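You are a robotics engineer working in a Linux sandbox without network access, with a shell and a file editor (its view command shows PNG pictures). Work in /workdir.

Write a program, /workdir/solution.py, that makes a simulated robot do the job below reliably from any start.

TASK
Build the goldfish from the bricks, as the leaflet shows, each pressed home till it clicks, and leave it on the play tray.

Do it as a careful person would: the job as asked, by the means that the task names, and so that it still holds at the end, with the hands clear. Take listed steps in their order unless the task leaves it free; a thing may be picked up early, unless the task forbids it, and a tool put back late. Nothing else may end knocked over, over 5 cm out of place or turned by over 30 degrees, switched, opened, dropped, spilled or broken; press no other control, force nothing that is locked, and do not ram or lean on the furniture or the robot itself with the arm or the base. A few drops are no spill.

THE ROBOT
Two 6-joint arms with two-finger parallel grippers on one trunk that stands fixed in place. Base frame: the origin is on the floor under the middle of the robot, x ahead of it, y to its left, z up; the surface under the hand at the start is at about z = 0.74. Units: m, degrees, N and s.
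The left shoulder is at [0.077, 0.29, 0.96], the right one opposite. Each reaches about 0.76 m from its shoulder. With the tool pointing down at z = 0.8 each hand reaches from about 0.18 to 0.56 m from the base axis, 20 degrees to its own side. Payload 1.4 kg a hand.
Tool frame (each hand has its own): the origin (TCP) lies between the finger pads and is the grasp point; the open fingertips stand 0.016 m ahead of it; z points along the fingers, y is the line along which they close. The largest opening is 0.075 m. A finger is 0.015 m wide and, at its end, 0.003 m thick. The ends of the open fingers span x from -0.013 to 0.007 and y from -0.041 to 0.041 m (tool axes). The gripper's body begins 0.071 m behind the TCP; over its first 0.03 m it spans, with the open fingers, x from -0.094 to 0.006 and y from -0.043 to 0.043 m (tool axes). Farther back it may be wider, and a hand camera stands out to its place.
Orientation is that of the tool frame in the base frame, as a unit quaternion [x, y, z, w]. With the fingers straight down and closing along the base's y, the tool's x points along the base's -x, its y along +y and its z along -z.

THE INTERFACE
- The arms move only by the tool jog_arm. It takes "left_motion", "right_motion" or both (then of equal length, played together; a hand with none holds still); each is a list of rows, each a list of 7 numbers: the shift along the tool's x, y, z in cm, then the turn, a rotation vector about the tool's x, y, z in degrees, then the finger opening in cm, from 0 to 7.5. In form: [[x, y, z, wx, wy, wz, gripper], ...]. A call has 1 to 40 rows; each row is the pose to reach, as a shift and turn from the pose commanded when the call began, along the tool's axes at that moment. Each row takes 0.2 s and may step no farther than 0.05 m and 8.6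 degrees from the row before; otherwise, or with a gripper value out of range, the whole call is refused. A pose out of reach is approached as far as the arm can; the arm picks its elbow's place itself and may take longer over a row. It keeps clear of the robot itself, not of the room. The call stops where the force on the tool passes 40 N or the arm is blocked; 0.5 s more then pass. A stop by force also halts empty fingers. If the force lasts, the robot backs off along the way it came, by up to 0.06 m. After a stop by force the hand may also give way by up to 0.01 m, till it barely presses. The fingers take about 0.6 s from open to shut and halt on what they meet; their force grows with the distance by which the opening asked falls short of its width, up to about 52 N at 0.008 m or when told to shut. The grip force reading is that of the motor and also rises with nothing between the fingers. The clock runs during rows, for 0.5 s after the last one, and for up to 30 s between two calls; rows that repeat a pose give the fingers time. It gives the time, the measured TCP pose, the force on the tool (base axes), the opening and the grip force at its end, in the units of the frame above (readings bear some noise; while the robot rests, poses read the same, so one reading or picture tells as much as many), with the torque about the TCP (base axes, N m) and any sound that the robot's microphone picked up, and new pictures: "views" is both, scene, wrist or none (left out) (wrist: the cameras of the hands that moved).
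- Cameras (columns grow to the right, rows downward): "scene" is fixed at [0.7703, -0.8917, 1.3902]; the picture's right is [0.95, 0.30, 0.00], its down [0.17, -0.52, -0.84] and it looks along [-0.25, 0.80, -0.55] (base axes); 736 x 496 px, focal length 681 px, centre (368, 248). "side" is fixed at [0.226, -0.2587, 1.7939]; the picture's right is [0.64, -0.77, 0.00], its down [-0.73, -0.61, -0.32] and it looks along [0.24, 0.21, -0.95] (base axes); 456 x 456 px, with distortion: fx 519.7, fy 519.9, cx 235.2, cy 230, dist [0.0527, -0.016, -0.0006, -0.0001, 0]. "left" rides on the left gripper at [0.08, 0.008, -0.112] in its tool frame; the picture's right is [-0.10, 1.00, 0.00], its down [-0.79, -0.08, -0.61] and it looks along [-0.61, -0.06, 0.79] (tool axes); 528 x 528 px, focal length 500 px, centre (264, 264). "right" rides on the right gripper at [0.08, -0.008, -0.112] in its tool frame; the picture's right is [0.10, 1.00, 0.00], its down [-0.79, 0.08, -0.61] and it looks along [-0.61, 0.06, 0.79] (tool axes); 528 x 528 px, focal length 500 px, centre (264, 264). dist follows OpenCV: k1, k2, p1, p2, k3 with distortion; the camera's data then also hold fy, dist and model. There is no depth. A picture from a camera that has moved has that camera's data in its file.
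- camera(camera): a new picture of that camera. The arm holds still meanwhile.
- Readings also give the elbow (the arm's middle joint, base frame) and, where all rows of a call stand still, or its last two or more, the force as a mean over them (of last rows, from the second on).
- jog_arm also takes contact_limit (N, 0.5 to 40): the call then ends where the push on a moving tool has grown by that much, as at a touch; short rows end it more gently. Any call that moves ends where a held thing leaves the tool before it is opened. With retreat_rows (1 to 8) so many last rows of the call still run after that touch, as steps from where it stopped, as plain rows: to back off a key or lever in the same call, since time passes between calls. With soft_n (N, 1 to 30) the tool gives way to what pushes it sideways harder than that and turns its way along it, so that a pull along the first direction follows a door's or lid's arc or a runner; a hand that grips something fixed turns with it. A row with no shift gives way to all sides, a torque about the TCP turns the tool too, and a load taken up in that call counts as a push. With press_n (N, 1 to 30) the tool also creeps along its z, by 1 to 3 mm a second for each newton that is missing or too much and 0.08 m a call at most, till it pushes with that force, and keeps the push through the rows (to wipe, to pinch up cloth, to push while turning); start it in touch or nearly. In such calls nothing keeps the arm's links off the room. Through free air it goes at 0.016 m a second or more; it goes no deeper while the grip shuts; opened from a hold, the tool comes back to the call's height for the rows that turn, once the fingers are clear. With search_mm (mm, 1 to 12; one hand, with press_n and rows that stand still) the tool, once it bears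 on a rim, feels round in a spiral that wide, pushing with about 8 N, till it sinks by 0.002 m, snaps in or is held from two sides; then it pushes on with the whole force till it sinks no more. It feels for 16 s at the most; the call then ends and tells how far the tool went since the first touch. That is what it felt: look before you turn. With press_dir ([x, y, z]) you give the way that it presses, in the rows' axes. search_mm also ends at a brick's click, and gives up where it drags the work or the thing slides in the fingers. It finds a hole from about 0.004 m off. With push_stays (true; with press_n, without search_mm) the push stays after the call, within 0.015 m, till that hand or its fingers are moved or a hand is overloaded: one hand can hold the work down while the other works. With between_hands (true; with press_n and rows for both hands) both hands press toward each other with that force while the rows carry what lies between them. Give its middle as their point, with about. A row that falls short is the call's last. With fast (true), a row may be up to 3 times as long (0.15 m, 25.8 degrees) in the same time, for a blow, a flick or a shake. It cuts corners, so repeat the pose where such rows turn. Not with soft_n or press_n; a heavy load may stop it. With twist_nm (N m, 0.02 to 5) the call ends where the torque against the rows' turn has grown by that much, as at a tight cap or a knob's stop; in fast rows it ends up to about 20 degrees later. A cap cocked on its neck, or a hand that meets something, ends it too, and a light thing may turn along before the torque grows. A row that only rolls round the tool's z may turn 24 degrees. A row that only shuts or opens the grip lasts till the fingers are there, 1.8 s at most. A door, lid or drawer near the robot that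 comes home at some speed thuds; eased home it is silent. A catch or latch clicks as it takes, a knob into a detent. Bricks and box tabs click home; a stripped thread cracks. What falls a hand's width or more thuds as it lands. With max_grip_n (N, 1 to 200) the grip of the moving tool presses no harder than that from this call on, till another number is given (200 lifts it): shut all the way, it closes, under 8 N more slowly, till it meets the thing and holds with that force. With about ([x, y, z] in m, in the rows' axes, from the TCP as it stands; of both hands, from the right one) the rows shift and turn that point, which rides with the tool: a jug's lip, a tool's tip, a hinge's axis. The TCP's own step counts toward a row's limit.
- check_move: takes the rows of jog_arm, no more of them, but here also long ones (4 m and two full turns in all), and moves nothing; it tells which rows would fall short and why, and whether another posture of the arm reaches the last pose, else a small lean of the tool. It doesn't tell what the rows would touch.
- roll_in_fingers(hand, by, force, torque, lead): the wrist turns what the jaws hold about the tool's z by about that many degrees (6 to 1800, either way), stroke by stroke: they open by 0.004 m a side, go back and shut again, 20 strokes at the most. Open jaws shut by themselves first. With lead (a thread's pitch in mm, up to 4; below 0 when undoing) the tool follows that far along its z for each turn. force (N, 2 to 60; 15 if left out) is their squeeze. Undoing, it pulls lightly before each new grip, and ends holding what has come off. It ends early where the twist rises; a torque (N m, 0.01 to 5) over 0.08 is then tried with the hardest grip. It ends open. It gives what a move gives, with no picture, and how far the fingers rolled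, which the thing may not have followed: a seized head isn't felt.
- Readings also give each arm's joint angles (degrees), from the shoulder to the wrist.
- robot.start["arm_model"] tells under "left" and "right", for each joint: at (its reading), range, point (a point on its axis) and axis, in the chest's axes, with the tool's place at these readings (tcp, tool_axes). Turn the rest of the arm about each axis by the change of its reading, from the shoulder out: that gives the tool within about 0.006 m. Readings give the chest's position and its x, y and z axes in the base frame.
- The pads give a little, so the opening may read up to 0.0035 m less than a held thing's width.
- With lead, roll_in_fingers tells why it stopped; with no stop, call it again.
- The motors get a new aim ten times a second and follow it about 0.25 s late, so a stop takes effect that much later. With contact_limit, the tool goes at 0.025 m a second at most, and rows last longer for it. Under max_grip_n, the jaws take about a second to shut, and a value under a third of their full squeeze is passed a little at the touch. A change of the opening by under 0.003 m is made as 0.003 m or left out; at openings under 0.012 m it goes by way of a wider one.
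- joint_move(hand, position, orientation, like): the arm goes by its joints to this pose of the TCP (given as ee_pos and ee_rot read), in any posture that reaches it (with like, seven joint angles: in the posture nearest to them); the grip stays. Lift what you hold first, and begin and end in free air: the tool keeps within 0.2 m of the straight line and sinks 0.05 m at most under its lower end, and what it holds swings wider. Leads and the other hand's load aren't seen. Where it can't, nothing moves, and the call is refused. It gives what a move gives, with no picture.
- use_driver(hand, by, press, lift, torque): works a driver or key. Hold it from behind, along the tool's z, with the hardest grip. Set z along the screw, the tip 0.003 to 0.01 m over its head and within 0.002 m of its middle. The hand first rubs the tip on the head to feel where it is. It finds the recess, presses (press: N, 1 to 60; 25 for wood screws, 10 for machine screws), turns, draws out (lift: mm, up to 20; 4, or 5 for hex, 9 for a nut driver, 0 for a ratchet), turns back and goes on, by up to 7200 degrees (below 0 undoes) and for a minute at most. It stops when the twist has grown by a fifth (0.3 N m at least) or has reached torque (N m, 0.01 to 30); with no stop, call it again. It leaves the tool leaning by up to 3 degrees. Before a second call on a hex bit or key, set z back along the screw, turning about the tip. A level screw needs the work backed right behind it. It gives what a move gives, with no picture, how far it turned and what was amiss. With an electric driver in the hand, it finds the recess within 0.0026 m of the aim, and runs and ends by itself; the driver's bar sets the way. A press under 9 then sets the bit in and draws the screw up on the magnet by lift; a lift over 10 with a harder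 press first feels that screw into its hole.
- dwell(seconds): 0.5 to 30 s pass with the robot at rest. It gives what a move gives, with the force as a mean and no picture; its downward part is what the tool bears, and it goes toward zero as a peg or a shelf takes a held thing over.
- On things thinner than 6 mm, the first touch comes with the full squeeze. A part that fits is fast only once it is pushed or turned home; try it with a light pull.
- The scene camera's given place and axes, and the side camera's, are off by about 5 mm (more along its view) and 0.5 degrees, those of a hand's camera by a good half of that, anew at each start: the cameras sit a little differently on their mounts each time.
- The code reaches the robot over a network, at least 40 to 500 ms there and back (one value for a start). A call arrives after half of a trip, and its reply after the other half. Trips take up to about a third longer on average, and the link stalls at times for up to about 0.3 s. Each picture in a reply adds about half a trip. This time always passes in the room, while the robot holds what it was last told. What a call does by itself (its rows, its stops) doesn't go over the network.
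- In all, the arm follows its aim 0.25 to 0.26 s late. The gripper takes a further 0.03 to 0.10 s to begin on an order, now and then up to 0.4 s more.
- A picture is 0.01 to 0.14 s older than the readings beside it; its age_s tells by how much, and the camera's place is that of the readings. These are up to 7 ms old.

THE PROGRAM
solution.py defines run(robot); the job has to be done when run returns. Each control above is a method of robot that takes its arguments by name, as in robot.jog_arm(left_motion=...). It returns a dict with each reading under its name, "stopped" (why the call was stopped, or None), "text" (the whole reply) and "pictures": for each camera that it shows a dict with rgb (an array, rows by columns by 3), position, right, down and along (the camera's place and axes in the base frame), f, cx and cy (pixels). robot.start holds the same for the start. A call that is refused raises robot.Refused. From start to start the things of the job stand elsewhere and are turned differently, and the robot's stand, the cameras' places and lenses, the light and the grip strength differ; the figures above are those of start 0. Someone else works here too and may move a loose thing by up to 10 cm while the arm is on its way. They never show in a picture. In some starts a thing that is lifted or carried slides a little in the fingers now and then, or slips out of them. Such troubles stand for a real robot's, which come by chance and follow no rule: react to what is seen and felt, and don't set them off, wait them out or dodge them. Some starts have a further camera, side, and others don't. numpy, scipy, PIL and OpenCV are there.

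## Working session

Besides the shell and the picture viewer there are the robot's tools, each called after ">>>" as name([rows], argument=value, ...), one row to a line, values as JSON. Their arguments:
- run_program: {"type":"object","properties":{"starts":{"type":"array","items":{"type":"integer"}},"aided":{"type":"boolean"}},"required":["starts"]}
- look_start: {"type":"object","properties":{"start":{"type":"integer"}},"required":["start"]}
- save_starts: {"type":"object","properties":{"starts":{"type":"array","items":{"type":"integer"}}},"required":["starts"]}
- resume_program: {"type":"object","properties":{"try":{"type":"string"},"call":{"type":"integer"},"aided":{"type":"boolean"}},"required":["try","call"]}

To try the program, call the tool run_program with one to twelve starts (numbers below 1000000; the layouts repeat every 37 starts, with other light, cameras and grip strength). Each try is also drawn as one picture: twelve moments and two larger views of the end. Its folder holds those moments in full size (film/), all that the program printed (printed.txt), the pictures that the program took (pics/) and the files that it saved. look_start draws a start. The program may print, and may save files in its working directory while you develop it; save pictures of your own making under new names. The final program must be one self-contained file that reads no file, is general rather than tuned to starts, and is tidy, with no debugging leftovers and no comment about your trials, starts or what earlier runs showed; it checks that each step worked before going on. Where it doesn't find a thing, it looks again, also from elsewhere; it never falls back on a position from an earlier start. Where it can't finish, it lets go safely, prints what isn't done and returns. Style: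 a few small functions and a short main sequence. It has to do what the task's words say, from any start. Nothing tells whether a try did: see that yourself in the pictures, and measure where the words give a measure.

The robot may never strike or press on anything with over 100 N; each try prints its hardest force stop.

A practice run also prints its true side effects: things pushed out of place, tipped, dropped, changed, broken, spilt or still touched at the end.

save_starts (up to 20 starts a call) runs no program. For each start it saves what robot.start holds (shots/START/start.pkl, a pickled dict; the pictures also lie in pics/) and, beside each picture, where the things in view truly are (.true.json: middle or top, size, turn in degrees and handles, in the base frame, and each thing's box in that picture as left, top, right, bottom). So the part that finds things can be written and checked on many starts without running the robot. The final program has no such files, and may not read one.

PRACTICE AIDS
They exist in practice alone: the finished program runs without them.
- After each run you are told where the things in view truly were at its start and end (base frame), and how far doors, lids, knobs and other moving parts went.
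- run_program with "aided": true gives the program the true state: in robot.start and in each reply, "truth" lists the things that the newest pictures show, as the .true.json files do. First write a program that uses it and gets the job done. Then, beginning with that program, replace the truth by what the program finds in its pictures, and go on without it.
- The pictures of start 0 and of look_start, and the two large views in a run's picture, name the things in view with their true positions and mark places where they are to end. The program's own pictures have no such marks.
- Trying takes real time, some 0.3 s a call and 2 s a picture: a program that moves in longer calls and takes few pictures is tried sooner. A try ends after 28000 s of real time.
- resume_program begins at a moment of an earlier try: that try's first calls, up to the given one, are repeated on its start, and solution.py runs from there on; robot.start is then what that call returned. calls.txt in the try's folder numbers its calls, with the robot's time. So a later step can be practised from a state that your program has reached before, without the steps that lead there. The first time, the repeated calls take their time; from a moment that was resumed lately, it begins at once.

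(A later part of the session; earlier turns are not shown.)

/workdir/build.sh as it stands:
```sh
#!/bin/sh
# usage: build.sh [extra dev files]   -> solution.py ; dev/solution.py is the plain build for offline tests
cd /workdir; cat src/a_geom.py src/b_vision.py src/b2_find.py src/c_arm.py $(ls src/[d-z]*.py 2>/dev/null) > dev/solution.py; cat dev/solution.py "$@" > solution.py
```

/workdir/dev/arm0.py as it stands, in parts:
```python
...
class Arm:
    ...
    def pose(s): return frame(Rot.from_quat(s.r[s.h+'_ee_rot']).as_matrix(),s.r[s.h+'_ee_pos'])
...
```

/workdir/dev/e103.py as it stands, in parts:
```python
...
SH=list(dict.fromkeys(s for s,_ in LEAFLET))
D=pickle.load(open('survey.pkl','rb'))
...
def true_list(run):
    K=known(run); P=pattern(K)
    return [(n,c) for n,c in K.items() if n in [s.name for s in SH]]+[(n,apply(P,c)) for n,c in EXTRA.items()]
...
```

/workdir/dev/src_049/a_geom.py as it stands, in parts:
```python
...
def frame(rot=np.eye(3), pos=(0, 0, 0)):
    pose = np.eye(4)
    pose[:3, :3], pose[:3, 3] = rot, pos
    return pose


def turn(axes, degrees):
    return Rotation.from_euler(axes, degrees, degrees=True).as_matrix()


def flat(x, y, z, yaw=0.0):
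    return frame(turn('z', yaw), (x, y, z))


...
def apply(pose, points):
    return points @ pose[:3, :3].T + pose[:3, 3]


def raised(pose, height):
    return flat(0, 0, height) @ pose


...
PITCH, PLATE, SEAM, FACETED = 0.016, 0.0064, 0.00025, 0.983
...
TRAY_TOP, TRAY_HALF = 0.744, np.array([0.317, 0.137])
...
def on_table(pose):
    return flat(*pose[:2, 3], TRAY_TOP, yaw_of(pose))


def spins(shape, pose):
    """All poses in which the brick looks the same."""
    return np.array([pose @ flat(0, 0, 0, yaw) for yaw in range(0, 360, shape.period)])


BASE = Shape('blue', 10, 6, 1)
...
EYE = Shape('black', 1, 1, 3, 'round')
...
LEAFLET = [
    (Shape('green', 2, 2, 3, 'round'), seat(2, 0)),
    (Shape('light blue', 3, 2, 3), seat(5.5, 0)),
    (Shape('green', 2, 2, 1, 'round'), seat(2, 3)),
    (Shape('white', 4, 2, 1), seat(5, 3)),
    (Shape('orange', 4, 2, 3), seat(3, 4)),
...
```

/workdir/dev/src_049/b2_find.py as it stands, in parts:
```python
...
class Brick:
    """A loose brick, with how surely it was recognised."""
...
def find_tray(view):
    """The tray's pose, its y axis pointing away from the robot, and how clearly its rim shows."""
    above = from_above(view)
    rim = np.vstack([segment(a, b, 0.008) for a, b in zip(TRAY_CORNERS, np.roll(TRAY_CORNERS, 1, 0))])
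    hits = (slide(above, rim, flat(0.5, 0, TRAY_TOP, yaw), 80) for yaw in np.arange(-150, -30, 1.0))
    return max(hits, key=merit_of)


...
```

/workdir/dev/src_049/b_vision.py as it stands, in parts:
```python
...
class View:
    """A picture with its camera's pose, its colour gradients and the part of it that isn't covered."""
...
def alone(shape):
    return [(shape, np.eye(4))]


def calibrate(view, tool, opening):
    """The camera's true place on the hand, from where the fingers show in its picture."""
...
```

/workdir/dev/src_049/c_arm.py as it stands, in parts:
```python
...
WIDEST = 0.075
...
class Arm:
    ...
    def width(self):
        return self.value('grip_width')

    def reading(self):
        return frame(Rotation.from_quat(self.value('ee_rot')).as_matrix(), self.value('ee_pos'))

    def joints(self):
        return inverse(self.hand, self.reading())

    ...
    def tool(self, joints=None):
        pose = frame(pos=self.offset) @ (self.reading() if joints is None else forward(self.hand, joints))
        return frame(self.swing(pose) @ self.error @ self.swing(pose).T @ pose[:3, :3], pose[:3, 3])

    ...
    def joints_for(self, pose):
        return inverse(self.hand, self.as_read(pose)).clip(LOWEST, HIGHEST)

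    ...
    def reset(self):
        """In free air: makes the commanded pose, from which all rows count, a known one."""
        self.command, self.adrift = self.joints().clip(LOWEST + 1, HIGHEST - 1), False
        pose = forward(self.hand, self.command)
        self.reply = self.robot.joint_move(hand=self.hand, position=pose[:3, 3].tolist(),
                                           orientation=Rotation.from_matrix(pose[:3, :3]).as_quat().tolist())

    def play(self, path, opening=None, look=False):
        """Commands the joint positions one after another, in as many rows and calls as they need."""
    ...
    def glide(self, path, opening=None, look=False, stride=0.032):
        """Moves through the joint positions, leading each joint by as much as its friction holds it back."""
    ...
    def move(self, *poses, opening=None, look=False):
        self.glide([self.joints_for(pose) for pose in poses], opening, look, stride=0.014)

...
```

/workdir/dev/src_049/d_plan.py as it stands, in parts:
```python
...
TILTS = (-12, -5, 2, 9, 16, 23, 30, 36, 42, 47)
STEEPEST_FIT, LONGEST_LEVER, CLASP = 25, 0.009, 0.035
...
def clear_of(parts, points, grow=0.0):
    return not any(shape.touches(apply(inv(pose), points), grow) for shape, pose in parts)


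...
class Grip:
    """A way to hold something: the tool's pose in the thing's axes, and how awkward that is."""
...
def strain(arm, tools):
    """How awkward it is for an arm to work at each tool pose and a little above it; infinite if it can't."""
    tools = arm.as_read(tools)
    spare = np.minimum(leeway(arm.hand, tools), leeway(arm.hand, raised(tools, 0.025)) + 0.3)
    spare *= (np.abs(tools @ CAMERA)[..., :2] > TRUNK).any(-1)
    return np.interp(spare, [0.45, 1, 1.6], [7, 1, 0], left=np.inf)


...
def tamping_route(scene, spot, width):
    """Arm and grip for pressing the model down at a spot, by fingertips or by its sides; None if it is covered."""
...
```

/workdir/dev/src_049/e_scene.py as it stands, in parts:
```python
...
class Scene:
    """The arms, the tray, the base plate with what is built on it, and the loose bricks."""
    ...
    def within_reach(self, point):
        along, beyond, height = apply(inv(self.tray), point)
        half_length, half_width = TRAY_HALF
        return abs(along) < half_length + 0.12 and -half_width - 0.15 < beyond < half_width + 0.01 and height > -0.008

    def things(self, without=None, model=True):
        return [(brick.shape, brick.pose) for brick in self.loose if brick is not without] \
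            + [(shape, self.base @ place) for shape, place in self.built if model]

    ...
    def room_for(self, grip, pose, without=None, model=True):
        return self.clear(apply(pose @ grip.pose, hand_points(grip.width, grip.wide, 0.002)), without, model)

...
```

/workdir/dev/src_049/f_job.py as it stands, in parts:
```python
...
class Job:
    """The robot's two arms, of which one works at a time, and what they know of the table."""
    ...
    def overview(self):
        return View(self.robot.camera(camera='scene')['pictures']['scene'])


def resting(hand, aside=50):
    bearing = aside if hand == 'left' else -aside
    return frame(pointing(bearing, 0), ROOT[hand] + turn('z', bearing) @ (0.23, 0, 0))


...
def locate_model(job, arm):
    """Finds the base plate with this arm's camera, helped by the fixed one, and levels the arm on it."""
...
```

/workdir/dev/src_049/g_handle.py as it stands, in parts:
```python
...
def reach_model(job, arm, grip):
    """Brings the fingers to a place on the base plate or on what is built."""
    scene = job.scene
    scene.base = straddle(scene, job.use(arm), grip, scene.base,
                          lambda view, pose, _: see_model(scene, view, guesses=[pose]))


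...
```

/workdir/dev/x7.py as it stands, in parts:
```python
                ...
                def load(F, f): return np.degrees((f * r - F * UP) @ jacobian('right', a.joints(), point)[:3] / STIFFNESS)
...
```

```bash
cd /workdir/dev && cat > e105.py <<'E'
from e103 import *
W=[s for s,_ in LEAFLET]
def sim(V,disc,twin,cutoff=9):
    sc=Scene([],V[0]['tray'],V[0]['base'])
    for v in V:
        seen=[]
        for k,p,s in v['seen']:
            r=(p-v['cam'])[:3,3]; g=norm(r)**2/-r[2]
            if g<cutoff and clear_of([(BASE,sc.base)],on_table(p)[None,:3,3],.004): seen.append(Brick(SH[k],on_table(p),disc(s,g)))
        bricks,sc.loose=sorted(sc.loose+seen,key=lambda b:-b.score),[]
        for b in bricks:
            m=apply(b.pose,b.shape.middle); tw=[norm((k.pose-b.pose)[:3,3]) for k in sc.loose if k.shape is b.shape]
            if len(tw)<W.count(b.shape) and min(tw,default=1)>twin(b.shape) and sc.within_reach(m) and clear_of(sc.things(),m[None],.002): sc.loose.append(b)
    return sc.loose
for name,a in {'old':(lambda s,g:s,lambda s:.025),
               'twin':(lambda s,g:s,lambda s:.028 if s is EYE else .045),
               'cut1.1':(lambda s,g:s,lambda s:.028 if s is EYE else .045,1.1),
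               'disc':(lambda s,g:s*np.interp(g,[.6,1.4],[1,.75]),lambda s:.028 if s is EYE else .045,1.4),
               'disc2':(lambda s,g:s-.3*max(g-.6,0),lambda s:.028 if s is EYE else .045),
               }.items():
    bad=[];miss=0;E=[];low=0
    for run,V in D.items():
        if not V: continue
        L=sim(V,*a); T=true_list(run); used=set()
        for b in L:
            i=min((i for i,(n,c) in enumerate(T) if n==b.shape.name),key=lambda i:norm((b.pose[:3,3]-T[i][1])[:2])); e=norm((b.pose[:3,3]-T[i][1])[:2]); E.append(e)
            if e>.03 or i in used: bad.append((run[-3:],b.shape.name,round(e*1e3),'dup'*(i in used),round(b.score,2)))
            used.add(i); low+=b.score<.65
        miss+=17-len(L)
    print(name,'missing',miss,'low',low,np.percentile(E,[50,90,99])*1e3); [print('    ',*x) for x in bad]
E
python e105.py
```

```text
old missing 163 low 21 [ 6.9  14.79 26.76]
     583 white 1x2 brick 36  0.57
     617 white 1x2 brick 83  0.66
     702 orange 2x3 plate 32  0.96
     702 light blue 2x3 brick 31  0.83
     702 white 2x4 plate 34  0.63
     739 orange 2x3 plate 32  0.91
     739 light blue 2x3 brick 31  0.7
     792 red 2x3 sloped brick 63  0.85
twin missing 163 low 21 [ 6.9  14.79 26.76]
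     583 white 1x2 brick 36  0.57
     617 white 1x2 brick 83  0.66
     702 orange 2x3 plate 32  0.96
     702 light blue 2x3 brick 31  0.83
     702 white 2x4 plate 34  0.63
     739 orange 2x3 plate 32  0.91
     739 light blue 2x3 brick 31  0.7
     792 red 2x3 sloped brick 63  0.85
cut1.1 missing 174 low 20 [ 6.85 14.27 26.13]
     583 white 1x2 brick 111  0.53
     617 white 1x2 brick 83  0.66
     630 white 1x2 brick 116  0.59
     702 orange 2x3 plate 32  0.96
     702 light blue 2x3 brick 31  0.83
     702 white 2x4 plate 34  0.63
     739 orange 2x3 plate 32  0.91
     739 light blue 2x3 brick 31  0.7
disc missing 164 low 35 [ 6.85 14.55 26.56]
     583 white 1x2 brick 111  0.49
     617 white 1x2 brick 83  0.66
     618 white 1x2 brick 82  0.7
     630 white 1x2 brick 116  0.55
     702 orange 2x3 plate 32  0.9
     702 light blue 2x3 brick 31  0.72
     702 white 2x4 plate 34  0.63
     739 orange 2x3 plate 32  0.85
     739 light blue 2x3 brick 31  0.6
disc2 missing 163 low 40 [ 6.83 14.46 26.56]
     583 white 1x2 brick 111  0.46
     617 white 1x2 brick 83  0.66
     618 white 1x2 brick 82  0.7
     630 white 1x2 brick 116  0.53
     702 orange 2x3 plate 32  0.9
     702 light blue 2x3 brick 31  0.7
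     702 white 2x4 plate 34  0.63
     739 orange 2x3 plate 32  0.85
     739 light blue 2x3 brick 31  0.56
```

```bash
cd /workdir && for r in 047_start749 048_start749; do echo == $r; ls runs/$r; awk '/^def restore/{p=1} p' runs/$r/solution.py | awk '/^def clasp/{q=1} q' | tail -n +9; cat runs/$r/printed.txt | cut -c1-200 | head -20; done; tail -12 runs/049_start784/calls.txt; tail -5 runs/049_start803/calls.txt
```

```text
== 047_start749
a.pkl
b.pkl
calls.txt
film
film.png
log.pkl
pics
printed.txt
solution.py
trace.txt
RUN, CALL = '028_start572', 324
def wrench(arm, pose, point, F, M=(0, 0, 0)):
    r = arm.rates(point)
    goal = arm.joints_for(pose) + np.degrees((np.degrees((arm.axes() @ F) @ r[:3]) + (arm.axes() @ M) @ r[3:]) / STIFFNESS)
    with suppress(Stopped): arm.play([*np.linspace(arm.command, goal, 5)[1:], goal])
def replay_calls(robot, a, b):
    log = pickle.load(open(f'/workdir/runs/{RUN}/log.pkl', 'rb'))[0]
    for i in range(a, b + 1):
        r = robot.start = robot.jog_arm(**{k: v for k, v in log[i][1].items() if k != 'views'}); h = [l[7:] for l in r['text'].splitlines() if l.startswith('heard')]
        if h: print(i, h, end=' ')
    print()
def do(job, col, row, z, width, forces):
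    sc = job.scene; n0 = sum(a.clicks for a in job.arms)
    spot = np.array([(col - 5) * PITCH, (row - 3) * PITCH, z]); route = tamping_route(sc, spot, width)
    print((col, row, round(z * 1000), width), end=' ')
    if not route: return print('no route')
    arm, grip = route
    try: reach_model(job, arm, grip)
    except Trouble as e: return print(e)
    if width: arm.grip(0)
    else:
        out, _, up = arm.axes() @ (sc.base @ grip.pose - arm.tool())[:3, 3]
        arm.bear(apply(arm.tool(), FINGERTIP * UP), (out, up - 0.002), (0, -3))
    print('touch', hear(arm), end=' '); t = arm.tool(); B = turn('z', yaw_of(sc.base))
    for w in forces:
        w = np.r_[w, np.zeros(6)][:6]
        wrench(arm, t, apply(t, FINGERTIP * UP), B @ (w[1], w[2], -w[0]), B @ w[3:]); print(','.join(f'{x:g}' for x in np.trim_zeros(w, 'b')) or 0, hear(arm).upper(), end=' ')
    arm.relax(); print('relax', hear(arm), end=' ')
    if width: arm.grip(grip.wide); print('open', hear(arm), end=' ')
    arm.move(raised(arm.tool(), 0.035), look=True); print('net', sum(a.clicks for a in job.arms) - n0)
def gauge(job, robot, name, n=60, col=3, z=5.5 * PLATE):
    sc = job.scene; route = None
    for c, zz in ((col, z), (2.3, 5.5 * PLATE), (3.2, 10 * PLATE), (7.2, 5.5 * PLATE)):
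        route = route or tamping_route(sc, np.array([(c - 5) * PITCH, 0, zz]), CLASP)
    arm, grip = route; n0 = arm.clicks
    reach_model(job, arm, grip); arm.grip(0); t = arm.tool(); rng = np.random.default_rng(1); T = []
    arm.move(raised(t, 0.025))
    for k in range(n):
        p = frame(turn('zxy', rng.uniform(-1, 1, 3) * (8, 5, 5)) @ t[:3, :3], t[:3, 3] + (0, 0, 0.028) + rng.uniform(-1, 1, 3) * 0.006)
        arm.play([arm.joints_for(p)] * 3)
        if hear(arm): print(k, hear(arm), end=' ')
        T.append(robot.camera(camera=('scene', arm.hand)[k % 3 == 2])['truth'])
    pickle.dump(T, open(name + '.pkl', 'wb'))
    arm.move(raised(t, 0.02), raised(t, -0.002)); arm.grip(grip.wide); arm.move(raised(arm.tool(), 0.06), look=True)
    print('gauged', grip.tip * 1000, 'net', arm.clicks - n0)
RUN, CALL = '044_start749', 676
def _run(robot):
    job = restore(robot, RUN, CALL); job.arm.adrift = True
    gauge(job, robot, 'a', 110)
    gauge(job, robot, 'b', 70, 7.2)
gauged [-32.     0.    37.54] net 0
gauged [35.2   0.   36.14] net 0
real time 896 in calls 893 calls 380 pictures 190 clock 2056.5
BUILT 17
== 048_start749
a.pkl
calls.txt
film
film.png
log.pkl
pics
printed.txt
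solution.py
trace.txt
RUN, CALL = '028_start572', 324
def wrench(arm, pose, point, F, M=(0, 0, 0)):
    r = arm.rates(point)
    goal = arm.joints_for(pose) + np.degrees((np.degrees((arm.axes() @ F) @ r[:3]) + (arm.axes() @ M) @ r[3:]) / STIFFNESS)
    with suppress(Stopped): arm.play([*np.linspace(arm.command, goal, 5)[1:], goal])
def replay_calls(robot, a, b):
    log = pickle.load(open(f'/workdir/runs/{RUN}/log.pkl', 'rb'))[0]
    for i in range(a, b + 1):
        r = robot.start = robot.jog_arm(**{k: v for k, v in log[i][1].items() if k != 'views'}); h = [l[7:] for l in r['text'].splitlines() if l.startswith('heard')]
        if h: print(i, h, end=' ')
    print()
def do(job, col, row, z, width, forces):
    sc = job.scene; n0 = sum(a.clicks for a in job.arms)
    spot = np.array([(col - 5) * PITCH, (row - 3) * PITCH, z]); route = tamping_route(sc, spot, width)
    print((col, row, round(z * 1000), width), end=' ')
    if not route: return print('no route')
    arm, grip = route
    try: reach_model(job, arm, grip)
    except Trouble as e: return print(e)
    if width: arm.grip(0)
    else:
        out, _, up = arm.axes() @ (sc.base @ grip.pose - arm.tool())[:3, 3]
        arm.bear(apply(arm.tool(), FINGERTIP * UP), (out, up - 0.002), (0, -3))
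    print('touch', hear(arm), end=' '); t = arm.tool(); B = turn('z', yaw_of(sc.base))
    for w in forces:
        w = np.r_[w, np.zeros(6)][:6]
        wrench(arm, t, apply(t, FINGERTIP * UP), B @ (w[1], w[2], -w[0]), B @ w[3:]); print(','.join(f'{x:g}' for x in np.trim_zeros(w, 'b')) or 0, hear(arm).upper(), end=' ')
    arm.relax(); print('relax', hear(arm), end=' ')
    if width: arm.grip(grip.wide); print('open', hear(arm), end=' ')
    arm.move(raised(arm.tool(), 0.035), look=True); print('net', sum(a.clicks for a in job.arms) - n0)
def gauge(job, robot, name, n=60, col=3, z=5.5 * PLATE):
    sc = job.scene; route = None
    for c, zz in ((col, z), (2.3, 5.5 * PLATE), (3.2, 10 * PLATE), (7.2, 5.5 * PLATE)):
        route = route or tamping_route(sc, np.array([(c - 5) * PITCH, 0, zz]), CLASP)
    arm, grip = route; n0 = arm.clicks
    reach_model(job, arm, grip); arm.grip(0); t = arm.tool(); rng = np.random.default_rng(1); T = []
    arm.move(raised(t, 0.025))
    for k in range(n):
        p = frame(turn('zxy', rng.uniform(-1, 1, 3) * (8, 5, 5)) @ t[:3, :3], t[:3, 3] + (0, 0, 0.028) + rng.uniform(-1, 1, 3) * 0.006)
        arm.play([arm.joints_for(p)] * 3)
        if hear(arm): print(k, hear(arm), end=' ')
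        T.append(robot.camera(camera=('scene', arm.hand)[k % 3 == 2])['truth'])
    pickle.dump(T, open(name + '.pkl', 'wb'))
    arm.move(raised(t, 0.02), raised(t, -0.002)); arm.grip(grip.wide); arm.move(raised(arm.tool(), 0.06), look=True)
    print('gauged', grip.tip * 1000, 'net', arm.clicks - n0)
RUN, CALL = '044_start749', 676
def _run(robot):
    job = restore(robot, RUN, CALL); job.arm.adrift = True
    arm, grip = tamping_route(job.scene, np.array([-2 * PITCH, 0, 5.5 * PLATE]), CLASP)
    reach_model(job, arm, grip); arm.grip(0); t0 = arm.tool(); rng = np.random.default_rng(1); T = []
    arm.move(raised(t0, 0.05)); q = arm.joints(); q1 = q.copy(); q1[0] = 100 if arm.hand == 'left' else -100
    arm.glide([q1]); t = arm.tool()
    for k in range(100):
        p = frame(turn('zxy', rng.uniform(-1, 1, 3) * (8, 5, 5)) @ t[:3, :3], t[:3, 3] + rng.uniform(-1, 1, 3) * 0.006)
        arm.play([arm.joints_for(p)] * 3)
        T.append(robot.camera(camera=arm.hand)['truth'])
        if k == 3 and not any('red two-by-three' in x['name'] for x in T[-1]): print([x['name'] for x in T[-1]]); break
    pickle.dump(T, open('a.pkl', 'wb'))
    arm.glide([q]); arm.move(raised(t0, -0.002)); arm.grip(grip.wide); arm.move(raised(arm.tool(), 0.06))
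real time 573 in calls 571 calls 215 pictures 105 clock 1905.1
BUILT 17
503 1151.8 s jog_arm
504 1153.2 s jog_arm
505 1154.7 s jog_arm
506 1156.1 s jog_arm
507 1158.1 s jog_arm
508 1160.8 s jog_arm
509 1162.8 s jog_arm
510 1164.4 s jog_arm
511 1166.0 s jog_arm
512 1167.3 s jog_arm
513 1168.9 s jog_arm
514 1175.7 s jog_arm
628 1429.3 s jog_arm
629 1431.1 s jog_arm
630 1432.3 s jog_arm
631 1433.9 s jog_arm
632 1440.0 s jog_arm
```

```bash
cd /workdir && cat src/h_seat.py
```

```text
# ---------------------------------------------------------------- seating a brick

BLOOM = np.array([0.0003, 0.0003, 0])  # A bright brick seems to lie a little beyond its place.
AIMS = np.array([0, 0, 0, 0.3, -0.3, 0, 0.6, -0.6]) / 1000


class Seating:
    """Brings the held brick onto its studs.

    The arm is exact only across its own plane. So the brick is lined up that way in the air, set on the studs
    a little short of its seat, and drawn along the plane until it sinks in.
    """

    def __init__(self, scene, arm, step):
        self.scene, self.arm, self.step = scene, arm, step
        self.depths, self.contact, self.clicks, self.engaged = [0.0], [], arm.clicks, False
        self.aim, self.drift, self.urge = 0.0, 0.0, 0
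        self.span = norm(step.studs - step.centre, axis=1).max()
        self.over = max(place[2, 3] + shape.height for shape, place in step.near) + 0.018
        self.force = 9 + 2.2 * len(step.studs)

    def tool_at(self, shift):
        return frame(pos=shift) @ self.scene.base @ self.step.place @ inv(self.arm.load.pose)

    def find_seat(self):
        """Hovers over the seat. Rows of studs look alike, so the hand steps aside till an end of the plate shows."""
        arm, scene = self.arm, self.scene
        for aside, lead in ((0, 0.012), (0.035, 0.009), (0.07, 0.006), (-0.04, 0.006), (0.1, 0.005)):
            tool = self.tool_at((self.over + abs(aside)) * UP)
            travel(scene, arm, frame(pos=aside * unit(tool[:3, 0] * (1, 1, 0))) @ tool)
            view = arm.view()
            base, masks = see_model(scene, view, arm.carried()), colour_masks(view, scene.tray)
            here, *beside = (likeness(view, masks, scene.built, base @ hop, arm.carried()) for hop in HOPS)
            if here > max(beside) + lead and scene.merit > SURE and lean_of(base) < 8:
                scene.base = arm.level(base)
                break
        else:
            raise Trouble("the seat isn't to be made out")
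        if leeway(arm.hand, arm.as_read(self.tool_at(0.01 * UP))) < 0.2:
            raise Trouble("the seat is out of reach with this grip")
        if norm((self.tool_at(self.over * UP) - arm.tool())[:3, 3]) > 0.025:
            travel(scene, arm, self.tool_at(self.over * UP))

    def look(self, afresh=False):
        """Finds the brick and its seat. A touch bends the arm, so the plate's pose is kept only from free air."""
        arm, scene, view = self.arm, self.scene, self.arm.view()
        guesses = [arm.tool() @ pose for pose in self.contact]
        base = see_model(scene, view, arm.carried(), guesses)
        moves = [(base - guess)[:3] @ self.step.place[:, 3] @ base[:3, :2] for guess in guesses + [scene.base]]
        if (np.abs(moves) > (0.012, 0.02)).any(1).all():
            raise Trouble("the base plate has moved")
        others = [(shape, base @ place) for shape, place in scene.built[1:]]
        self.brick = follow_load(arm, view, others)
        self.seat, self.ray = base @ self.step.place, unit((self.brick - view.pose)[:3, 3])
        if afresh:
            # Over the pale tray a brick looks too far off, over the dark plate too near, unless it is black.
            seen = fit(view, alone(self.step.shape), self.brick, HELD, others)[0]
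            self.depths = [0.55 * (seen - self.brick)[:3, 3] @ self.ray - 0.0006 * (self.step.shape is EYE)]
        self.measure()
        self.contact = [inv(arm.tool()) @ base] * int(self.gap < STUD_HEIGHT + 0.001)
        scene.base = scene.base if self.contact else base

    def measure(self):
        """The brick against its seat: outward, across, up, the turn, and the gap at its lowest stud."""
        self.depth = np.median(self.depths[-3:])
        self.shift = frame(pos=self.ray * (self.depth - BLOOM * (self.step.shape is not EYE)))
        brick, centre = self.shift @ self.brick, self.step.centre
        self.point, self.turned = apply(brick, centre), yaw_of(inv(self.seat) @ brick)
        self.miss = self.point - apply(self.seat, centre)
        self.out, self.across, self.up = self.arm.axes() @ self.miss
        self.gap = apply(inv(self.seat) @ brick, self.step.studs)[:, 2].min()

    def feel_depth(self, most=0.0025):
        """Resting on the studs, and not on a plate beside them, the brick's height is known, and so its distance."""
        off, clearances = self.gap - STUD_HEIGHT, self.step.ways @ self.seat[:3, :3].T @ self.miss
        ledge = self.step.shape.height == PLATE and (clearances < 0.0015).any()
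        if norm(self.miss[:2]) > 0.0011 and -most < off < (0.001 if ledge else most):
            self.depths += [self.depth - off / self.ray[2]] * (2 if off < 0 else 1)
            self.measure()

    def caught(self):
        return norm(self.miss[:2]) < 0.0015 and self.gap < STUD_HEIGHT - 0.0004

    def come_near(self):
        self.away = self.seat[:3, :3] @ self.step.ways.sum(0)
        self.side = 1 if self.arm.axes()[0] @ self.away > 0 else -1
        shift = 0.003 * self.away + 0.002 * self.side * self.arm.axes()[0]
        heights = [self.over - 0.004] * int(self.up > self.over - 0.012) + [0.011]
        self.arm.move(*[self.tool_at(shift + height * UP) for height in heights], look=True)
        self.look()

    def sound(self):
        """Rests the brick on the studs well off its seat and its neighbours, only to feel its distance."""
        self.come_near()
        for shift in ((0.003 * self.side - self.out, STUD_HEIGHT - 0.002 - self.up), (0, 0)):
            self.arm.bear(self.point, shift, (0, -5))
            self.look()
            self.feel_depth(0.004)
        self.back_off()

    def line_up(self):
        """In the air, nudges shoulder and wrist joints, each only if what it mainly governs is off."""
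        for count in range(9):
            errors = np.array([self.up - 0.009, self.out - 0.0025 * self.side,
                               self.across + self.drift - self.aim, self.turned])
            fine = 0.00022 + 0.00003 * count
            off = np.abs(errors) > (0.0035 if errors[0] < 0 else 0.007, 0.0025 if self.away.any() else 0.006, fine,
                                    np.degrees(fine / (self.span + 1e-6)))
            if not off.any():
                return True
            rates, joints, turns = self.arm.rates(self.point), np.array([1, 3, 4, 5])[off], np.zeros(6)
            turns[joints] = np.linalg.solve(rates[np.ix_(np.array([2, 0, 1, 5])[off], joints)], -errors[off])
            sides = np.where(self.arm.axes() @ self.away @ rates[:3] > 0, 1, -1)
            sides[1] = -1
            self.arm.nudge(turns, sides)
            self.look()
        return False

    def draw_in(self):
        """Sets the brick on the studs, draws it over its seat and presses where it seems to sink in."""
        self.arm.bear(self.point, (0.0018 * self.side - self.out, STUD_HEIGHT - 0.001 - self.up), (0, -3.5))
        way, pull, passes, before, tried = -self.side, 0.9, 0, np.inf, np.inf
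        for _ in range(10):
            self.look()
            self.feel_depth()
            stuck = abs(self.out - before) < max(0.0003, abs(before) / 2)
            close = abs(self.out) < np.interp(pull * stuck, [1.3, 1.8, 2.7], [0.0003, 0.0007, 0.0015])
            if (self.caught() or close and abs(self.across) < 0.001) and abs(self.out - tried) > 0.0002:
                if self.press_home():
                    return True
                tried = self.out
            if way * self.out > 0.0007:
                way, passes = -way, passes + 1
            astray = abs(self.across + self.drift / 2 - self.aim) > 0.0007 + abs(self.drift) / 2
            if astray or self.gap > STUD_HEIGHT + 0.0018 or passes > 1 or pull > 3:
                return False
            before, pull = self.out, pull + 0.45 * stuck
            self.arm.bear(self.point, (way * max(0.0003 - way * self.out, 0.0003), 0), (way * pull, -4))
        return False

    def press(self, force, lean=(0, 0, 0)):
        """Presses the brick down in the middle of its studs, or off that by `lean`; tells whether it has clicked."""
        self.arm.press(self.seat @ inv(self.shift @ self.brick) @ self.arm.tool(),
                       self.point + self.seat[:3, :3] @ lean, min(force, 2 * self.force, 32))
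        self.look()
        return self.arm.clicks > self.clicks

    def press_home(self):
        """Presses, harder as long as the brick is on its way down, and rocks it for its click; tells if it is down."""
        for count in range(4):
            self.engaged = True
            clicked = self.press(self.force + self.urge + 4 * count) and (
                norm(np.cross(self.miss, self.ray)) < 0.001 or norm(self.miss[:2]) < 0.0025 and self.up < 0.0015)
            down = clicked or (self.caught() and self.up < 0.0015)
            self.engaged = down or self.gap < STUD_HEIGHT - 0.0009
            if clicked or (down and count) or not self.engaged:
                break
        for force, lean in product((28, 32), self.step.leans):
            clicked = clicked or (down and self.press(force, lean))
        self.urge += 2
        self.arm.relax()
        return down

    def back_off(self):
        """Lifts the brick off the studs, farther if the arm hangs back; tells whether it came free."""
        start, rise = self.arm.tool(), max(0.014 - self.up, 0.003)
        for extra in (0, 0.005, 0.01):
            self.arm.move(raised(start, rise + extra), look=True)
            self.look()
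            if not self.contact or (self.arm.tool() - start)[2, 3] > 0.7 * rise:
                break
        self.engaged &= bool(self.contact)
        return not self.contact

    def attempt(self):
        """One go at the seat. If it fails, the next allows for how far the brick drifted aside on the studs."""
        self.come_near()
        if self.line_up():
            across, depth = self.across, self.depth
            if self.draw_in():
                return True
            drift = self.across - across - (self.depth - depth) * self.ray @ self.arm.axes()[1]
            self.drift = 0.3 * self.drift + 0.5 * np.clip(drift, -0.001, 0.001)
        puzzled = abs(self.gap - STUD_HEIGHT) > 0.001
        if not self.back_off():
            self.arm.move(self.tool_at(self.up * UP), look=True)
            self.look()
            return self.press_home() or self.caught()
        if puzzled:
            self.sound()
        return False

    def finish(self):
        """Ends with the brick on its studs, as a rule all the way down. One that may stick there isn't pulled up."""
        self.find_seat()
        self.look(afresh=self.arm.width() > 2.5 * STUD_RADIUS)
        try:
            for self.aim in AIMS:
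                if self.attempt():
                    return
            raise Trouble(f"the {self.step.shape.name} didn't go onto its studs")
        except Trouble:
            if not (self.engaged or self.caught()):
                raise


def tamp(job, arm, grip, most):
    """Presses the model down, harder each time, as long as a click is missing and the fingertips keep their place."""
    scene = job.scene
    reach_model(job, arm, grip)
    if grip.width:
        arm.grip(0)
    else:
        out, _, up = arm.axes() @ (scene.base @ grip.pose - arm.tool())[:3, 3]
        arm.bear(apply(arm.tool(), FINGERTIP * UP), (out, up - 0.002), (0, -3))
    tool = arm.tool()

    def slipping():
        base = see_model(scene, arm.view(), guesses=[arm.tool() @ inv(tool) @ scene.base])
        return norm((apply(inv(base) @ arm.tool(), FINGERTIP * UP) - grip.tip)[:2]) > 0.0055

    with suppress(Trouble):
        for force in (LIGHT / 2, LIGHT, FIRM, HARD):
            if force > most or not job.awaits_click() or (force > LIGHT and not grip.width and slipping()):
                break
            arm.press(tool, apply(tool, FINGERTIP * UP), force)
    arm.relax()
    if grip.width:
        arm.grip(grip.wide)
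    arm.move(raised(arm.tool(), 0.035), look=True)


def check_latest(job):
    """Unless its click was heard, the latest brick counts as built in only while it shows at its seat."""
    scene, view = job.scene, job.arm.view()
    scene.base = see_model(scene, view)
    *others, (shape, seat_pose) = [(shape, scene.base @ place) for shape, place in scene.built[1:]]
    pose, merit = fit(view, alone(shape), seat_pose, HELD, others, reach=8)
    off = norm(np.cross(apply(pose - seat_pose, shape.middle), unit((pose - view.pose)[:3, 3])))
    if job.awaits_click() and merit and (merit < 0.42 or off > 0.002):
        scene.built.pop()
        raise Trouble(f"the {shape.name} hasn't stayed on its studs")


def open_presses(job):
    """While a click is missing: arm, grip and force for each uncovered spot, from the latest brick outward."""
    *earlier, latest = job.done()
    others = [press for step in reversed(earlier) for press in step.presses]
    for spot, width, most in latest.presses + sorted(others, key=lambda press: abs(press[0][0] - latest.place[0, 3])):
        route = job.awaits_click() and tamping_route(job.scene, spot, width)
        if route:
            yield *route, most


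def make_fast(job):
    """Presses on the model till every brick has clicked. Clicks that stay away are tried for again near the end."""
    check_latest(job)
    job.excused, spots = (job.excused, 4) if len(job.left_to_do()) > 1 else (0, 7)
    for limit in (FIRM, HARD):
        for count, (arm, grip, most) in zip(range(spots), open_presses(job)):
            tamp(job, arm, grip, min(most, limit))
            if count == 0:
                check_latest(job)
    job.excused = job.unclicked()
```

```bash
cd /workdir && cat > dev/adopt.py <<'E'
def adopt(robot, count):
    """dev only: a job for the middle of an untraced try, from the truth"""
    robot.start = {**robot.start, 'pictures': {c: robot.camera(camera=c)['pictures'][c] for c in ('left', 'right', 'scene')}}
    job = Job(robot)
    for arm in job.arms:
        arm.reset(); arm.grip(WIDEST)
        arm.glide([arm.joints_for(raised(arm.tool(), max(0.93 - arm.tool()[2, 3], 0))), arm.joints_for(resting(arm.hand))], WIDEST, look=True)
        arm.mount = calibrate(View(arm.reply['pictures'][arm.hand]), arm.reading(), arm.width())[0]
    T = {t['name']: t for t in robot.camera(camera='scene')['truth']}
    b = T['blue base plate']; base = flat(*b['centre'][:2], TRAY_TOP, b['turn'])
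    other = np.array(T['orange two-by-four building plate']['centre'])
    base = min(spins(BASE, base), key=lambda p: apply(inv(p), other)[0])
    tray = find_tray(job.overview())[0]; tray[:2, 3] = T['play tray']['top'][:2]
    sc = job.scene = Scene(job.arms, tray, base); sc.built = alone(BASE) + LEAFLET[:count]
    for arm in job.arms:
        sc.base = base; arm.offset += (base - locate_model(job, arm))[:3, 3]
    sc.base = base; job.ready = True; job.arms[0].clicks = count
    return job
def hear(arm): return ' '.join(l[7:] for l in arm.reply['text'].splitlines() if l.startswith('heard'))
E
cat > dev/gauge.py <<'E'
def _run(robot):
    job = adopt(robot, 17); sc = job.scene; route = None
    for c, z in ((3, 5.5), (2.3, 5.5), (3.2, 10), (7.2, 5.5)):
        route = route or tamping_route(sc, np.array([(c - 5) * PITCH, 0, z * PLATE]), CLASP)
    arm, grip = route
    reach_model(job, arm, grip); arm.grip(0); t0 = arm.tool(); rng = np.random.default_rng(1)
    def wiggle(name, n, cameras):
        t, T = arm.tool(), []
        for k in range(n):
            arm.play([arm.joints_for(frame(turn('zxy', rng.uniform(-1, 1, 3) * (8, 5, 5)) @ t[:3, :3], t[:3, 3] + rng.uniform(-1, 1, 3) * 0.006))] * 3)
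            T.append(robot.camera(camera=cameras[k % len(cameras)])['truth'])
        pickle.dump(T, open(name + '.pkl', 'wb'))
    arm.move(raised(t0, 0.05)); q = arm.joints(); wiggle('a', 70, ['scene'])
    q1 = q.copy(); q1[0] = 100 if arm.hand == 'left' else -100
    arm.glide([q1]); wiggle('b', 70, [arm.hand])
    arm.glide([q]); arm.move(raised(t0, -0.002)); arm.grip(grip.wide); arm.move(raised(arm.tool(), 0.06))
E
python - <<'E'
import json,glob
print(json.load(open('/workdir/shots/3/pics/000_scene.true.json'))['things'][:3])
E
./build.sh dev/tap.py dev/trace.py dev/adopt.py dev/gauge.py
```

```text
[{'name': 'play tray', 'top': [0.448, -0.025, 0.744], 'size': [0.634, 0.274], 'yaw': -102.0}, {'name': 'blue base plate', 'centre': [0.382, -0.012, 0.749], 'size': [0.16, 0.096, 0.011], 'yaw': 79.0, 'tilt': 0, 'foot_top_z': [0.744, 0.755], 'box': [282, 238, 374, 289]}, {'name': 'light blue two-by-three brick', 'centre': [0.536, -0.023, 0.756], 'size': [0.048, 0.032, 0.023], 'yaw': -103.0, 'tilt': 0, 'foot_top_z': [0.744, 0.767], 'box': [267, 289, 299, 316]}]
```

```bash
cd /workdir && sed -i "s/b\['turn'\]/b['yaw']/" dev/adopt.py && ./build.sh dev/tap.py dev/trace.py dev/adopt.py dev/gauge.py && python -c "import solution"
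```

```text
(no output)
```

>>> resume_program(try="049_start784", call=514, aided=true)

```text
start 784: the program ran to its end; ended at 1473 s after 309 calls; force stops 0; side effects: none; picture: runs/051_start784/film.png
truly, at the start (base frame, m): play tray top [0.499, 0.062, 0.744], turned -82.0 degrees; blue base plate middle [0.433, 0.051, 0.749], turned 99.0 degrees; light blue two-by-three brick middle [0.581, 0.095, 0.756], turned -82.0 degrees; green round brick middle [0.422, -0.089, 0.756], turned -80.0 degrees; white two-by-four building plate middle [0.424, 0.316, 0.749], turned -79.0 degrees; green round plate middle [0.484, -0.083, 0.749], turned 100.0 degrees; orange two-by-four brick middle [0.484, 0.327, 0.756], turned 100.0 degrees; orange two-by-three brick middle [0.554, -0.142, 0.756], turned 101.0 degrees; yellow two-by-four building plate middle [0.493, -0.162, 0.749], turned 99.0 degrees; orange two-by-three building plate middle [0.57, 0.172, 0.749], turned -83.0 degrees; orange two-by-four building plate middle [0.546, 0.333, 0.749], turned -81.0 degrees; orange two-by-two brick middle [0.432, -0.155, 0.756], turned -84.0 degrees; orange two-by-two sloped brick middle [0.542, -0.076, 0.756], turned -83.0 degrees; red two-by-two sloped brick middle [0.437, 0.241, 0.756], turned 96.0 degrees; white one-by-two brick middle [0.352, 0.326, 0.756], turned -85.0 degrees; black round brick middle [0.36, 0.269, 0.756], turned 101.0 degrees
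truly, at the end (base frame, m): play tray top [0.498, 0.062, 0.744], turned -82.0 degrees; blue base plate middle [0.421, 0.044, 0.749], turned 98.0 degrees; light blue two-by-three brick middle [0.422, 0.036, 0.762], turned -82.0 degrees; green round brick middle [0.414, 0.092, 0.762], turned -82.0 degrees; white two-by-four building plate middle [0.421, 0.044, 0.775], turned 98.0 degrees; green round plate middle [0.414, 0.092, 0.775], turned 8.0 degrees; orange two-by-four brick middle [0.417, 0.076, 0.788], turned 98.0 degrees; orange two-by-three brick middle [0.424, 0.02, 0.788], turned 98.0 degrees; yellow two-by-four building plate middle [0.421, 0.044, 0.801], turned -172.0 degrees; orange two-by-three building plate middle [0.427, 0.004, 0.801], turned -82.0 degrees; orange two-by-four building plate middle [0.415, 0.092, 0.801], turned 98.0 degrees; orange two-by-two brick middle [0.421, 0.044, 0.814], turned -82.0 degrees; orange two-by-two sloped brick middle [0.426, 0.012, 0.833], turned -82.0 degrees; red two-by-two sloped brick middle [0.413, 0.108, 0.813], turned -82.0 degrees; white one-by-two brick middle [0.425, 0.02, 0.814], turned -172.0 degrees; black round brick middle [0.435, 0.006, 0.813], turned -13.0 degrees
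real time 995 in calls 984 calls 310 pictures 153 clock 1472.7
BUILT 17
```

```bash
cd /workdir/dev && python e101.py ../runs/051_start784/a.pkl ../runs/051_start784/b.pkl ../runs/047_start749/a.pkl ../runs/048_start749/a.pkl
```

```text
 0 blue base plate                  -0.04 -0.04  0.00 n 70 | -0.01 -0.12  0.00 n 70 | -0.01 -0.05  0.00 n110 | -0.03 -0.03  0.00 n100
 1 green round brick                -0.10 -0.14  0.10 n 70 | -0.06 -0.09  0.09 n 70 | -0.02 -0.02  0.06 n110 | -0.02 -0.09  0.06 n100
 2 light blue two-by-three brick    -0.12  0.04  0.00 n 70 | -0.03  0.00  0.03 n 70 |  0.01 -0.08  0.10 n110 |  0.05  0.03  0.02 n100
 3 green round plate                 0.02 -0.05  0.13 n 70 | -0.03 -0.05  0.04 n 70 | -0.01  0.03  0.11 n110 |  0.06  0.02  0.14 n100
 4 white two-by-four building plate -0.03  0.02  0.16 n 70 |  0.04  0.08  0.00 n 70 | -0.02  0.07  0.07 n110 |  0.00  0.00  0.09 n  0
 5 orange two-by-four brick          0.05  0.04  0.13 n 70 |  0.01 -0.02  0.12 n 70 |  0.01 -0.03  0.12 n110 |  0.02  0.03  0.10 n100
 6 orange two-by-three brick         0.00  0.11  0.14 n 70 | -0.03  0.18  0.17 n 70 |  0.01  0.08  0.09 n110 |  0.01  0.04  0.06 n100
 7 yellow two-by-four building plat -0.01  0.00  0.20 n 70 |  0.05  0.04  0.11 n 70 |  0.03  0.03  0.10 n110 |  0.02  0.06  0.09 n100
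 8 orange two-by-four building plat -0.05  0.01  0.13 n 70 | -0.03  0.06  0.11 n 70 |  0.06  0.02  0.11 n110 | -0.03  0.03  0.03 n100
 9 orange two-by-three building pla  0.02  0.05  0.19 n 70 | -0.03  0.09  0.08 n 70 |  0.04  0.06  0.12 n110 | -0.03  0.02  0.08 n100
10 orange two-by-two sloped brick    0.00  0.00  0.15 n  0 |  0.00  0.00  0.10 n  0 |  0.00  0.00  0.10 n  0 |  0.01 -0.07  0.16 n100
11 orange two-by-two brick           0.10  0.04  0.21 n 70 |  0.06 -0.03  0.22 n 70 |  0.03 -0.02  0.09 n110 |  0.01  0.01  0.10 n100
12 red two-by-two sloped brick       0.01  0.09  0.16 n 70 |  0.01  0.07  0.11 n 70 | -0.06  0.02  0.13 n110 | -0.07  0.03  0.13 n100
13 white one-by-two brick            0.08  0.02  0.22 n 70 |  0.00  0.02  0.13 n 70 |  0.01 -0.08  0.10 n110 | -0.02 -0.07  0.11 n100
14 black round brick                 0.00  0.00  0.15 n  0 |  0.00  0.00  0.10 n  0 |  0.00  0.00  0.10 n  0 |  0.00  0.00  0.09 n  0
15 black round brick                -0.01 -0.06  0.29 n 70 |  0.01 -0.04  0.12 n 70 | -0.06  0.04  0.08 n110 |  0.00  0.00  0.09 n  0
16 red two-by-three sloped brick     0.00  0.00  0.15 n  0 |  0.00  0.00  0.10 n  0 |  0.00  0.00  0.10 n  0 | -0.02  0.01  0.16 n100
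17 orange two-by-two sloped brick    0.08 -0.14  0.24 n 70 |  0.04 -0.21  0.18 n 70 | -0.02 -0.08  0.18 n110 |  0.04 -0.04  0.17 n100
```

>>> resume_program(try="049_start803", call=632, aided=true)

```text
start 803: the program ran to its end; ended at 1753 s after 308 calls; force stops 0; side effects: none; picture: runs/052_start803/film.png
truly, at the start (base frame, m): play tray top [0.505, 0.082, 0.744], turned -82.0 degrees; blue base plate middle [0.439, 0.072, 0.749], turned 99.0 degrees; light blue two-by-three brick middle [0.587, 0.115, 0.756], turned -83.0 degrees; green round brick middle [0.427, -0.069, 0.756], turned -81.0 degrees; white two-by-four building plate middle [0.432, 0.337, 0.749], turned -79.0 degrees; green round plate middle [0.488, -0.063, 0.749], turned 100.0 degrees; orange two-by-four brick middle [0.491, 0.347, 0.756], turned 99.0 degrees; orange two-by-three brick middle [0.558, -0.122, 0.756], turned 101.0 degrees; yellow two-by-four building plate middle [0.497, -0.142, 0.749], turned 98.0 degrees; orange two-by-three building plate middle [0.577, 0.191, 0.749], turned -83.0 degrees; orange two-by-four building plate middle [0.554, 0.352, 0.749], turned -81.0 degrees; orange two-by-two brick middle [0.436, -0.134, 0.756], turned -85.0 degrees; orange two-by-two sloped brick middle [0.546, -0.057, 0.756], turned -84.0 degrees; red two-by-two sloped brick middle [0.445, 0.261, 0.756], turned 95.0 degrees; white one-by-two brick middle [0.36, 0.347, 0.756], turned -85.0 degrees; black round brick middle [0.367, 0.29, 0.756], turned 100.0 degrees
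truly, at the end (base frame, m): play tray top [0.505, 0.082, 0.744], turned -82.0 degrees; blue base plate middle [0.427, 0.076, 0.749], turned 99.0 degrees; light blue two-by-three brick middle [0.429, 0.068, 0.762], turned -81.0 degrees; green round brick middle [0.42, 0.123, 0.762], turned -81.0 degrees; white two-by-four building plate middle [0.427, 0.076, 0.775], turned 99.0 degrees; green round plate middle [0.42, 0.123, 0.775], turned -171.0 degrees; orange two-by-four brick middle [0.422, 0.107, 0.788], turned 99.0 degrees; orange two-by-three brick middle [0.431, 0.052, 0.788], turned 99.0 degrees; yellow two-by-four building plate middle [0.428, 0.076, 0.801], turned -171.0 degrees; orange two-by-three building plate middle [0.434, 0.036, 0.8], turned 99.0 degrees; orange two-by-four building plate middle [0.42, 0.123, 0.801], turned 99.0 degrees; orange two-by-two brick middle [0.428, 0.076, 0.813], turned -80.0 degrees; orange two-by-two sloped brick middle [0.433, 0.044, 0.833], turned -81.0 degrees; red two-by-two sloped brick middle [0.417, 0.139, 0.813], turned -81.0 degrees; white one-by-two brick middle [0.431, 0.052, 0.813], turned -171.0 degrees; black round brick middle [0.442, 0.037, 0.813], turned 111.0 degrees
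real time 779 in calls 768 calls 309 pictures 152 clock 1752.7
BUILT 17
```

```bash
cd /workdir/dev && python e101.py ../runs/052_start803/a.pkl ../runs/052_start803/b.pkl $(ls ../runs/04[0-6]_start566/?.pkl); ls ../runs/04[0-6]_start566/*.pkl; cd .. && ./build.sh && cmp solution.py dev/solution_049.py && echo same
```

```text
 0 blue base plate                  -0.04 -0.08  0.00 n 70 |  0.04 -0.07  0.00 n 70 |  0.02 -0.01  0.00 n120 | -0.01  0.02  0.00 n 68 | -0.02  0.00  0.00 n 66 | -0.05 -0.01  0.00 n 67
 1 green round brick                -0.04 -0.01 -0.02 n 70 | -0.01  0.01 -0.07 n 70 |  0.00  0.00  0.02 n  0 |  0.00  0.00  0.12 n  0 |  0.00  0.00  0.14 n  0 |  0.00  0.00  0.22 n  0
 2 light blue two-by-three brick     0.01 -0.01 -0.03 n 70 | -0.01  0.03 -0.02 n 70 | -0.02  0.01 -0.03 n120 | -0.03  0.00  0.05 n 68 |  0.05 -0.02 -0.08 n 66 | -0.03  0.01  0.06 n 67
 3 green round plate                -0.08  0.06  0.03 n 70 | -0.02  0.01 -0.02 n 70 |  0.00  0.00  0.02 n  0 |  0.00  0.00  0.12 n  0 |  0.00  0.00  0.14 n  0 |  0.00  0.00  0.22 n  0
 4 white two-by-four building plate  0.07 -0.03 -0.01 n 70 | -0.00 -0.05 -0.11 n 70 |  0.00  0.00  0.02 n  0 |  0.00  0.00  0.12 n  0 |  0.00  0.00  0.14 n  0 |  0.00  0.00  0.22 n  0
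 5 orange two-by-four brick          0.02  0.01  0.05 n 70 | -0.05 -0.05 -0.10 n 70 |  0.00  0.00  0.02 n  0 |  0.00  0.00  0.12 n  0 |  0.00  0.00  0.14 n  0 |  0.00  0.00  0.22 n  0
 6 orange two-by-three brick         0.03  0.10  0.01 n 70 |  0.02  0.09 -0.03 n 70 | -0.00  0.03 -0.06 n 99 |  0.00 -0.12 -0.00 n 29 |  0.00 -0.01  0.05 n 31 |  0.09 -0.04  0.26 n 28
 7 yellow two-by-four building plat  0.00 -0.02  0.08 n 70 |  0.03  0.01  0.06 n 70 | -0.05  0.01 -0.03 n120 |  0.04  0.03  0.14 n 68 | -0.01  0.00  0.09 n 66 |  0.03  0.05  0.21 n 67
 8 orange two-by-four building plat  0.00  0.05  0.07 n 70 | -0.04  0.04 -0.04 n 70 |  0.00  0.00  0.02 n  0 |  0.00  0.00  0.12 n  0 |  0.00  0.00  0.14 n  0 |  0.00  0.00  0.22 n  0
 9 orange two-by-three building pla  0.03  0.04  0.06 n 70 |  0.04  0.08 -0.03 n 70 | -0.04  0.00  0.03 n120 |  0.03 -0.03  0.04 n 68 | -0.04 -0.05  0.17 n 66 | -0.05 -0.01  0.34 n 67
10 orange two-by-two sloped brick    0.00  0.00  0.05 n  0 |  0.00  0.00 -0.02 n  0 |  0.00  0.00  0.02 n  0 | -0.03  0.04  0.10 n 68 |  0.08  0.07  0.14 n 66 |  0.00 -0.05  0.28 n 67
11 orange two-by-two brick          -0.02 -0.07  0.12 n 70 | -0.03 -0.10 -0.04 n 70 | -0.03  0.00  0.02 n120 |  0.00  0.00  0.12 n  0 |  0.00  0.00  0.14 n  0 |  0.00  0.00  0.22 n  0
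12 red two-by-two sloped brick      -0.08 -0.04  0.12 n 70 | -0.09  0.04  0.06 n 70 |  0.00 -0.02  0.01 n120 | -0.07 -0.02  0.01 n 58 | -0.01  0.01  0.20 n 57 |  0.06  0.03  0.25 n 61
13 white one-by-two brick            0.05  0.04  0.13 n 70 |  0.01  0.01 -0.01 n 70 |  0.01  0.07  0.00 n120 |  0.00  0.00  0.12 n  0 |  0.00  0.00  0.14 n  0 |  0.00  0.00  0.22 n  0
14 black round brick                 0.00  0.00  0.05 n  0 |  0.00  0.00 -0.02 n  0 |  0.02 -0.09  0.09 n120 |  0.17 -0.02  0.19 n 68 | -0.08 -0.01  0.27 n 66 | -0.07 -0.04  0.34 n 67
15 black round brick                 0.04  0.00  0.10 n 70 |  0.04 -0.00 -0.02 n 70 |  0.06  0.01  0.02 n120 |  0.16  0.08 -0.00 n 68 |  0.03  0.13  0.15 n 66 | -0.01  0.08  0.24 n 67
16 red two-by-three sloped brick     0.00  0.00  0.05 n  0 |  0.00  0.00 -0.02 n  0 |  0.02 -0.01  0.11 n120 | -0.27 -0.06  0.62 n 68 | -0.01 -0.13  0.41 n 66 |  0.08 -0.04  0.28 n 67
17 orange two-by-two sloped brick    0.03 -0.05  0.12 n 70 |  0.05 -0.05 -0.01 n 70 |  0.00  0.00  0.02 n  0 |  0.00  0.00  0.12 n  0 |  0.00  0.00  0.14 n  0 |  0.00  0.00  0.22 n  0
../runs/040_start566/log.pkl
../runs/041_start566/log.pkl
../runs/042_start566/log.pkl
../runs/043_start566/log.pkl
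../runs/045_start566/a.pkl
../runs/045_start566/log.pkl
../runs/046_start566/a.pkl
../runs/046_start566/b.pkl
../runs/046_start566/c.pkl
../runs/046_start566/log.pkl
same
```

```bash
cd /workdir && cat > dev/gauge.py <<'E'
def _run(robot):
    job = adopt(robot, 17); sc = job.scene; rng = np.random.default_rng(1)
    def wiggle(name, n):
        t, T = arm.tool(), []
        for k in range(n):
            arm.play([arm.joints_for(frame(turn('zxy', rng.uniform(-1, 1, 3) * (8, 5, 5)) @ t[:3, :3], t[:3, 3] + rng.uniform(-1, 1, 3) * 0.006))] * 2, look=True)
            T.append(arm.reply['truth'])
        pickle.dump(T, open(name + '.pkl', 'wb'))
    wanted = {10, 14, 16}; nominal = np.array([apply(p, s.middle) for s, p in sc.built])
    for c, z, yaw in product((7.2, 2.3, 3), (5.5,), (0, 180)):
        opts = [(strain(a, sc.base @ G.pose) + G.cost, a, G) for G in [Grip(yaw, tilt, ((c - 5) * PITCH, 0, z * PLATE), CLASP, 0) for tilt in TILTS[:6]] for a in job.arms if sc.room_for(G, sc.base)]
        cost, arm, grip = min(opts, key=lambda o: o[0], default=(np.inf, 0, 0))
        if not np.isfinite(cost): continue
        reach_model(job, arm, grip)
        T = {tuple(t['centre']): t['name'] for t in arm.reply['truth'] if 'centre' in t}
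        names = list(T.values()); listed = {k for k, ok in ((10, names.count('orange two-by-two sloped brick') > 1), (14, names.count('black round brick') > 1), (16, 'red two-by-three sloped brick' in names)) if ok}
        print(c, yaw, len(T), listed)
        if listed & wanted:
            n0 = arm.clicks; arm.grip(0); t0 = arm.tool(); arm.move(raised(t0, 0.03)); wiggle(f'g{c}_{yaw}', 70); wanted -= listed
            arm.move(raised(t0, 0.02), raised(t0, -0.002)); arm.grip(grip.wide); print('net', arm.clicks - n0)
        arm.move(raised(arm.tool(), 0.07))
        if not wanted - {14}: break
E
./build.sh dev/tap.py dev/trace.py dev/adopt.py dev/gauge.py && python -c "import solution"
```

```text
(no output)
```

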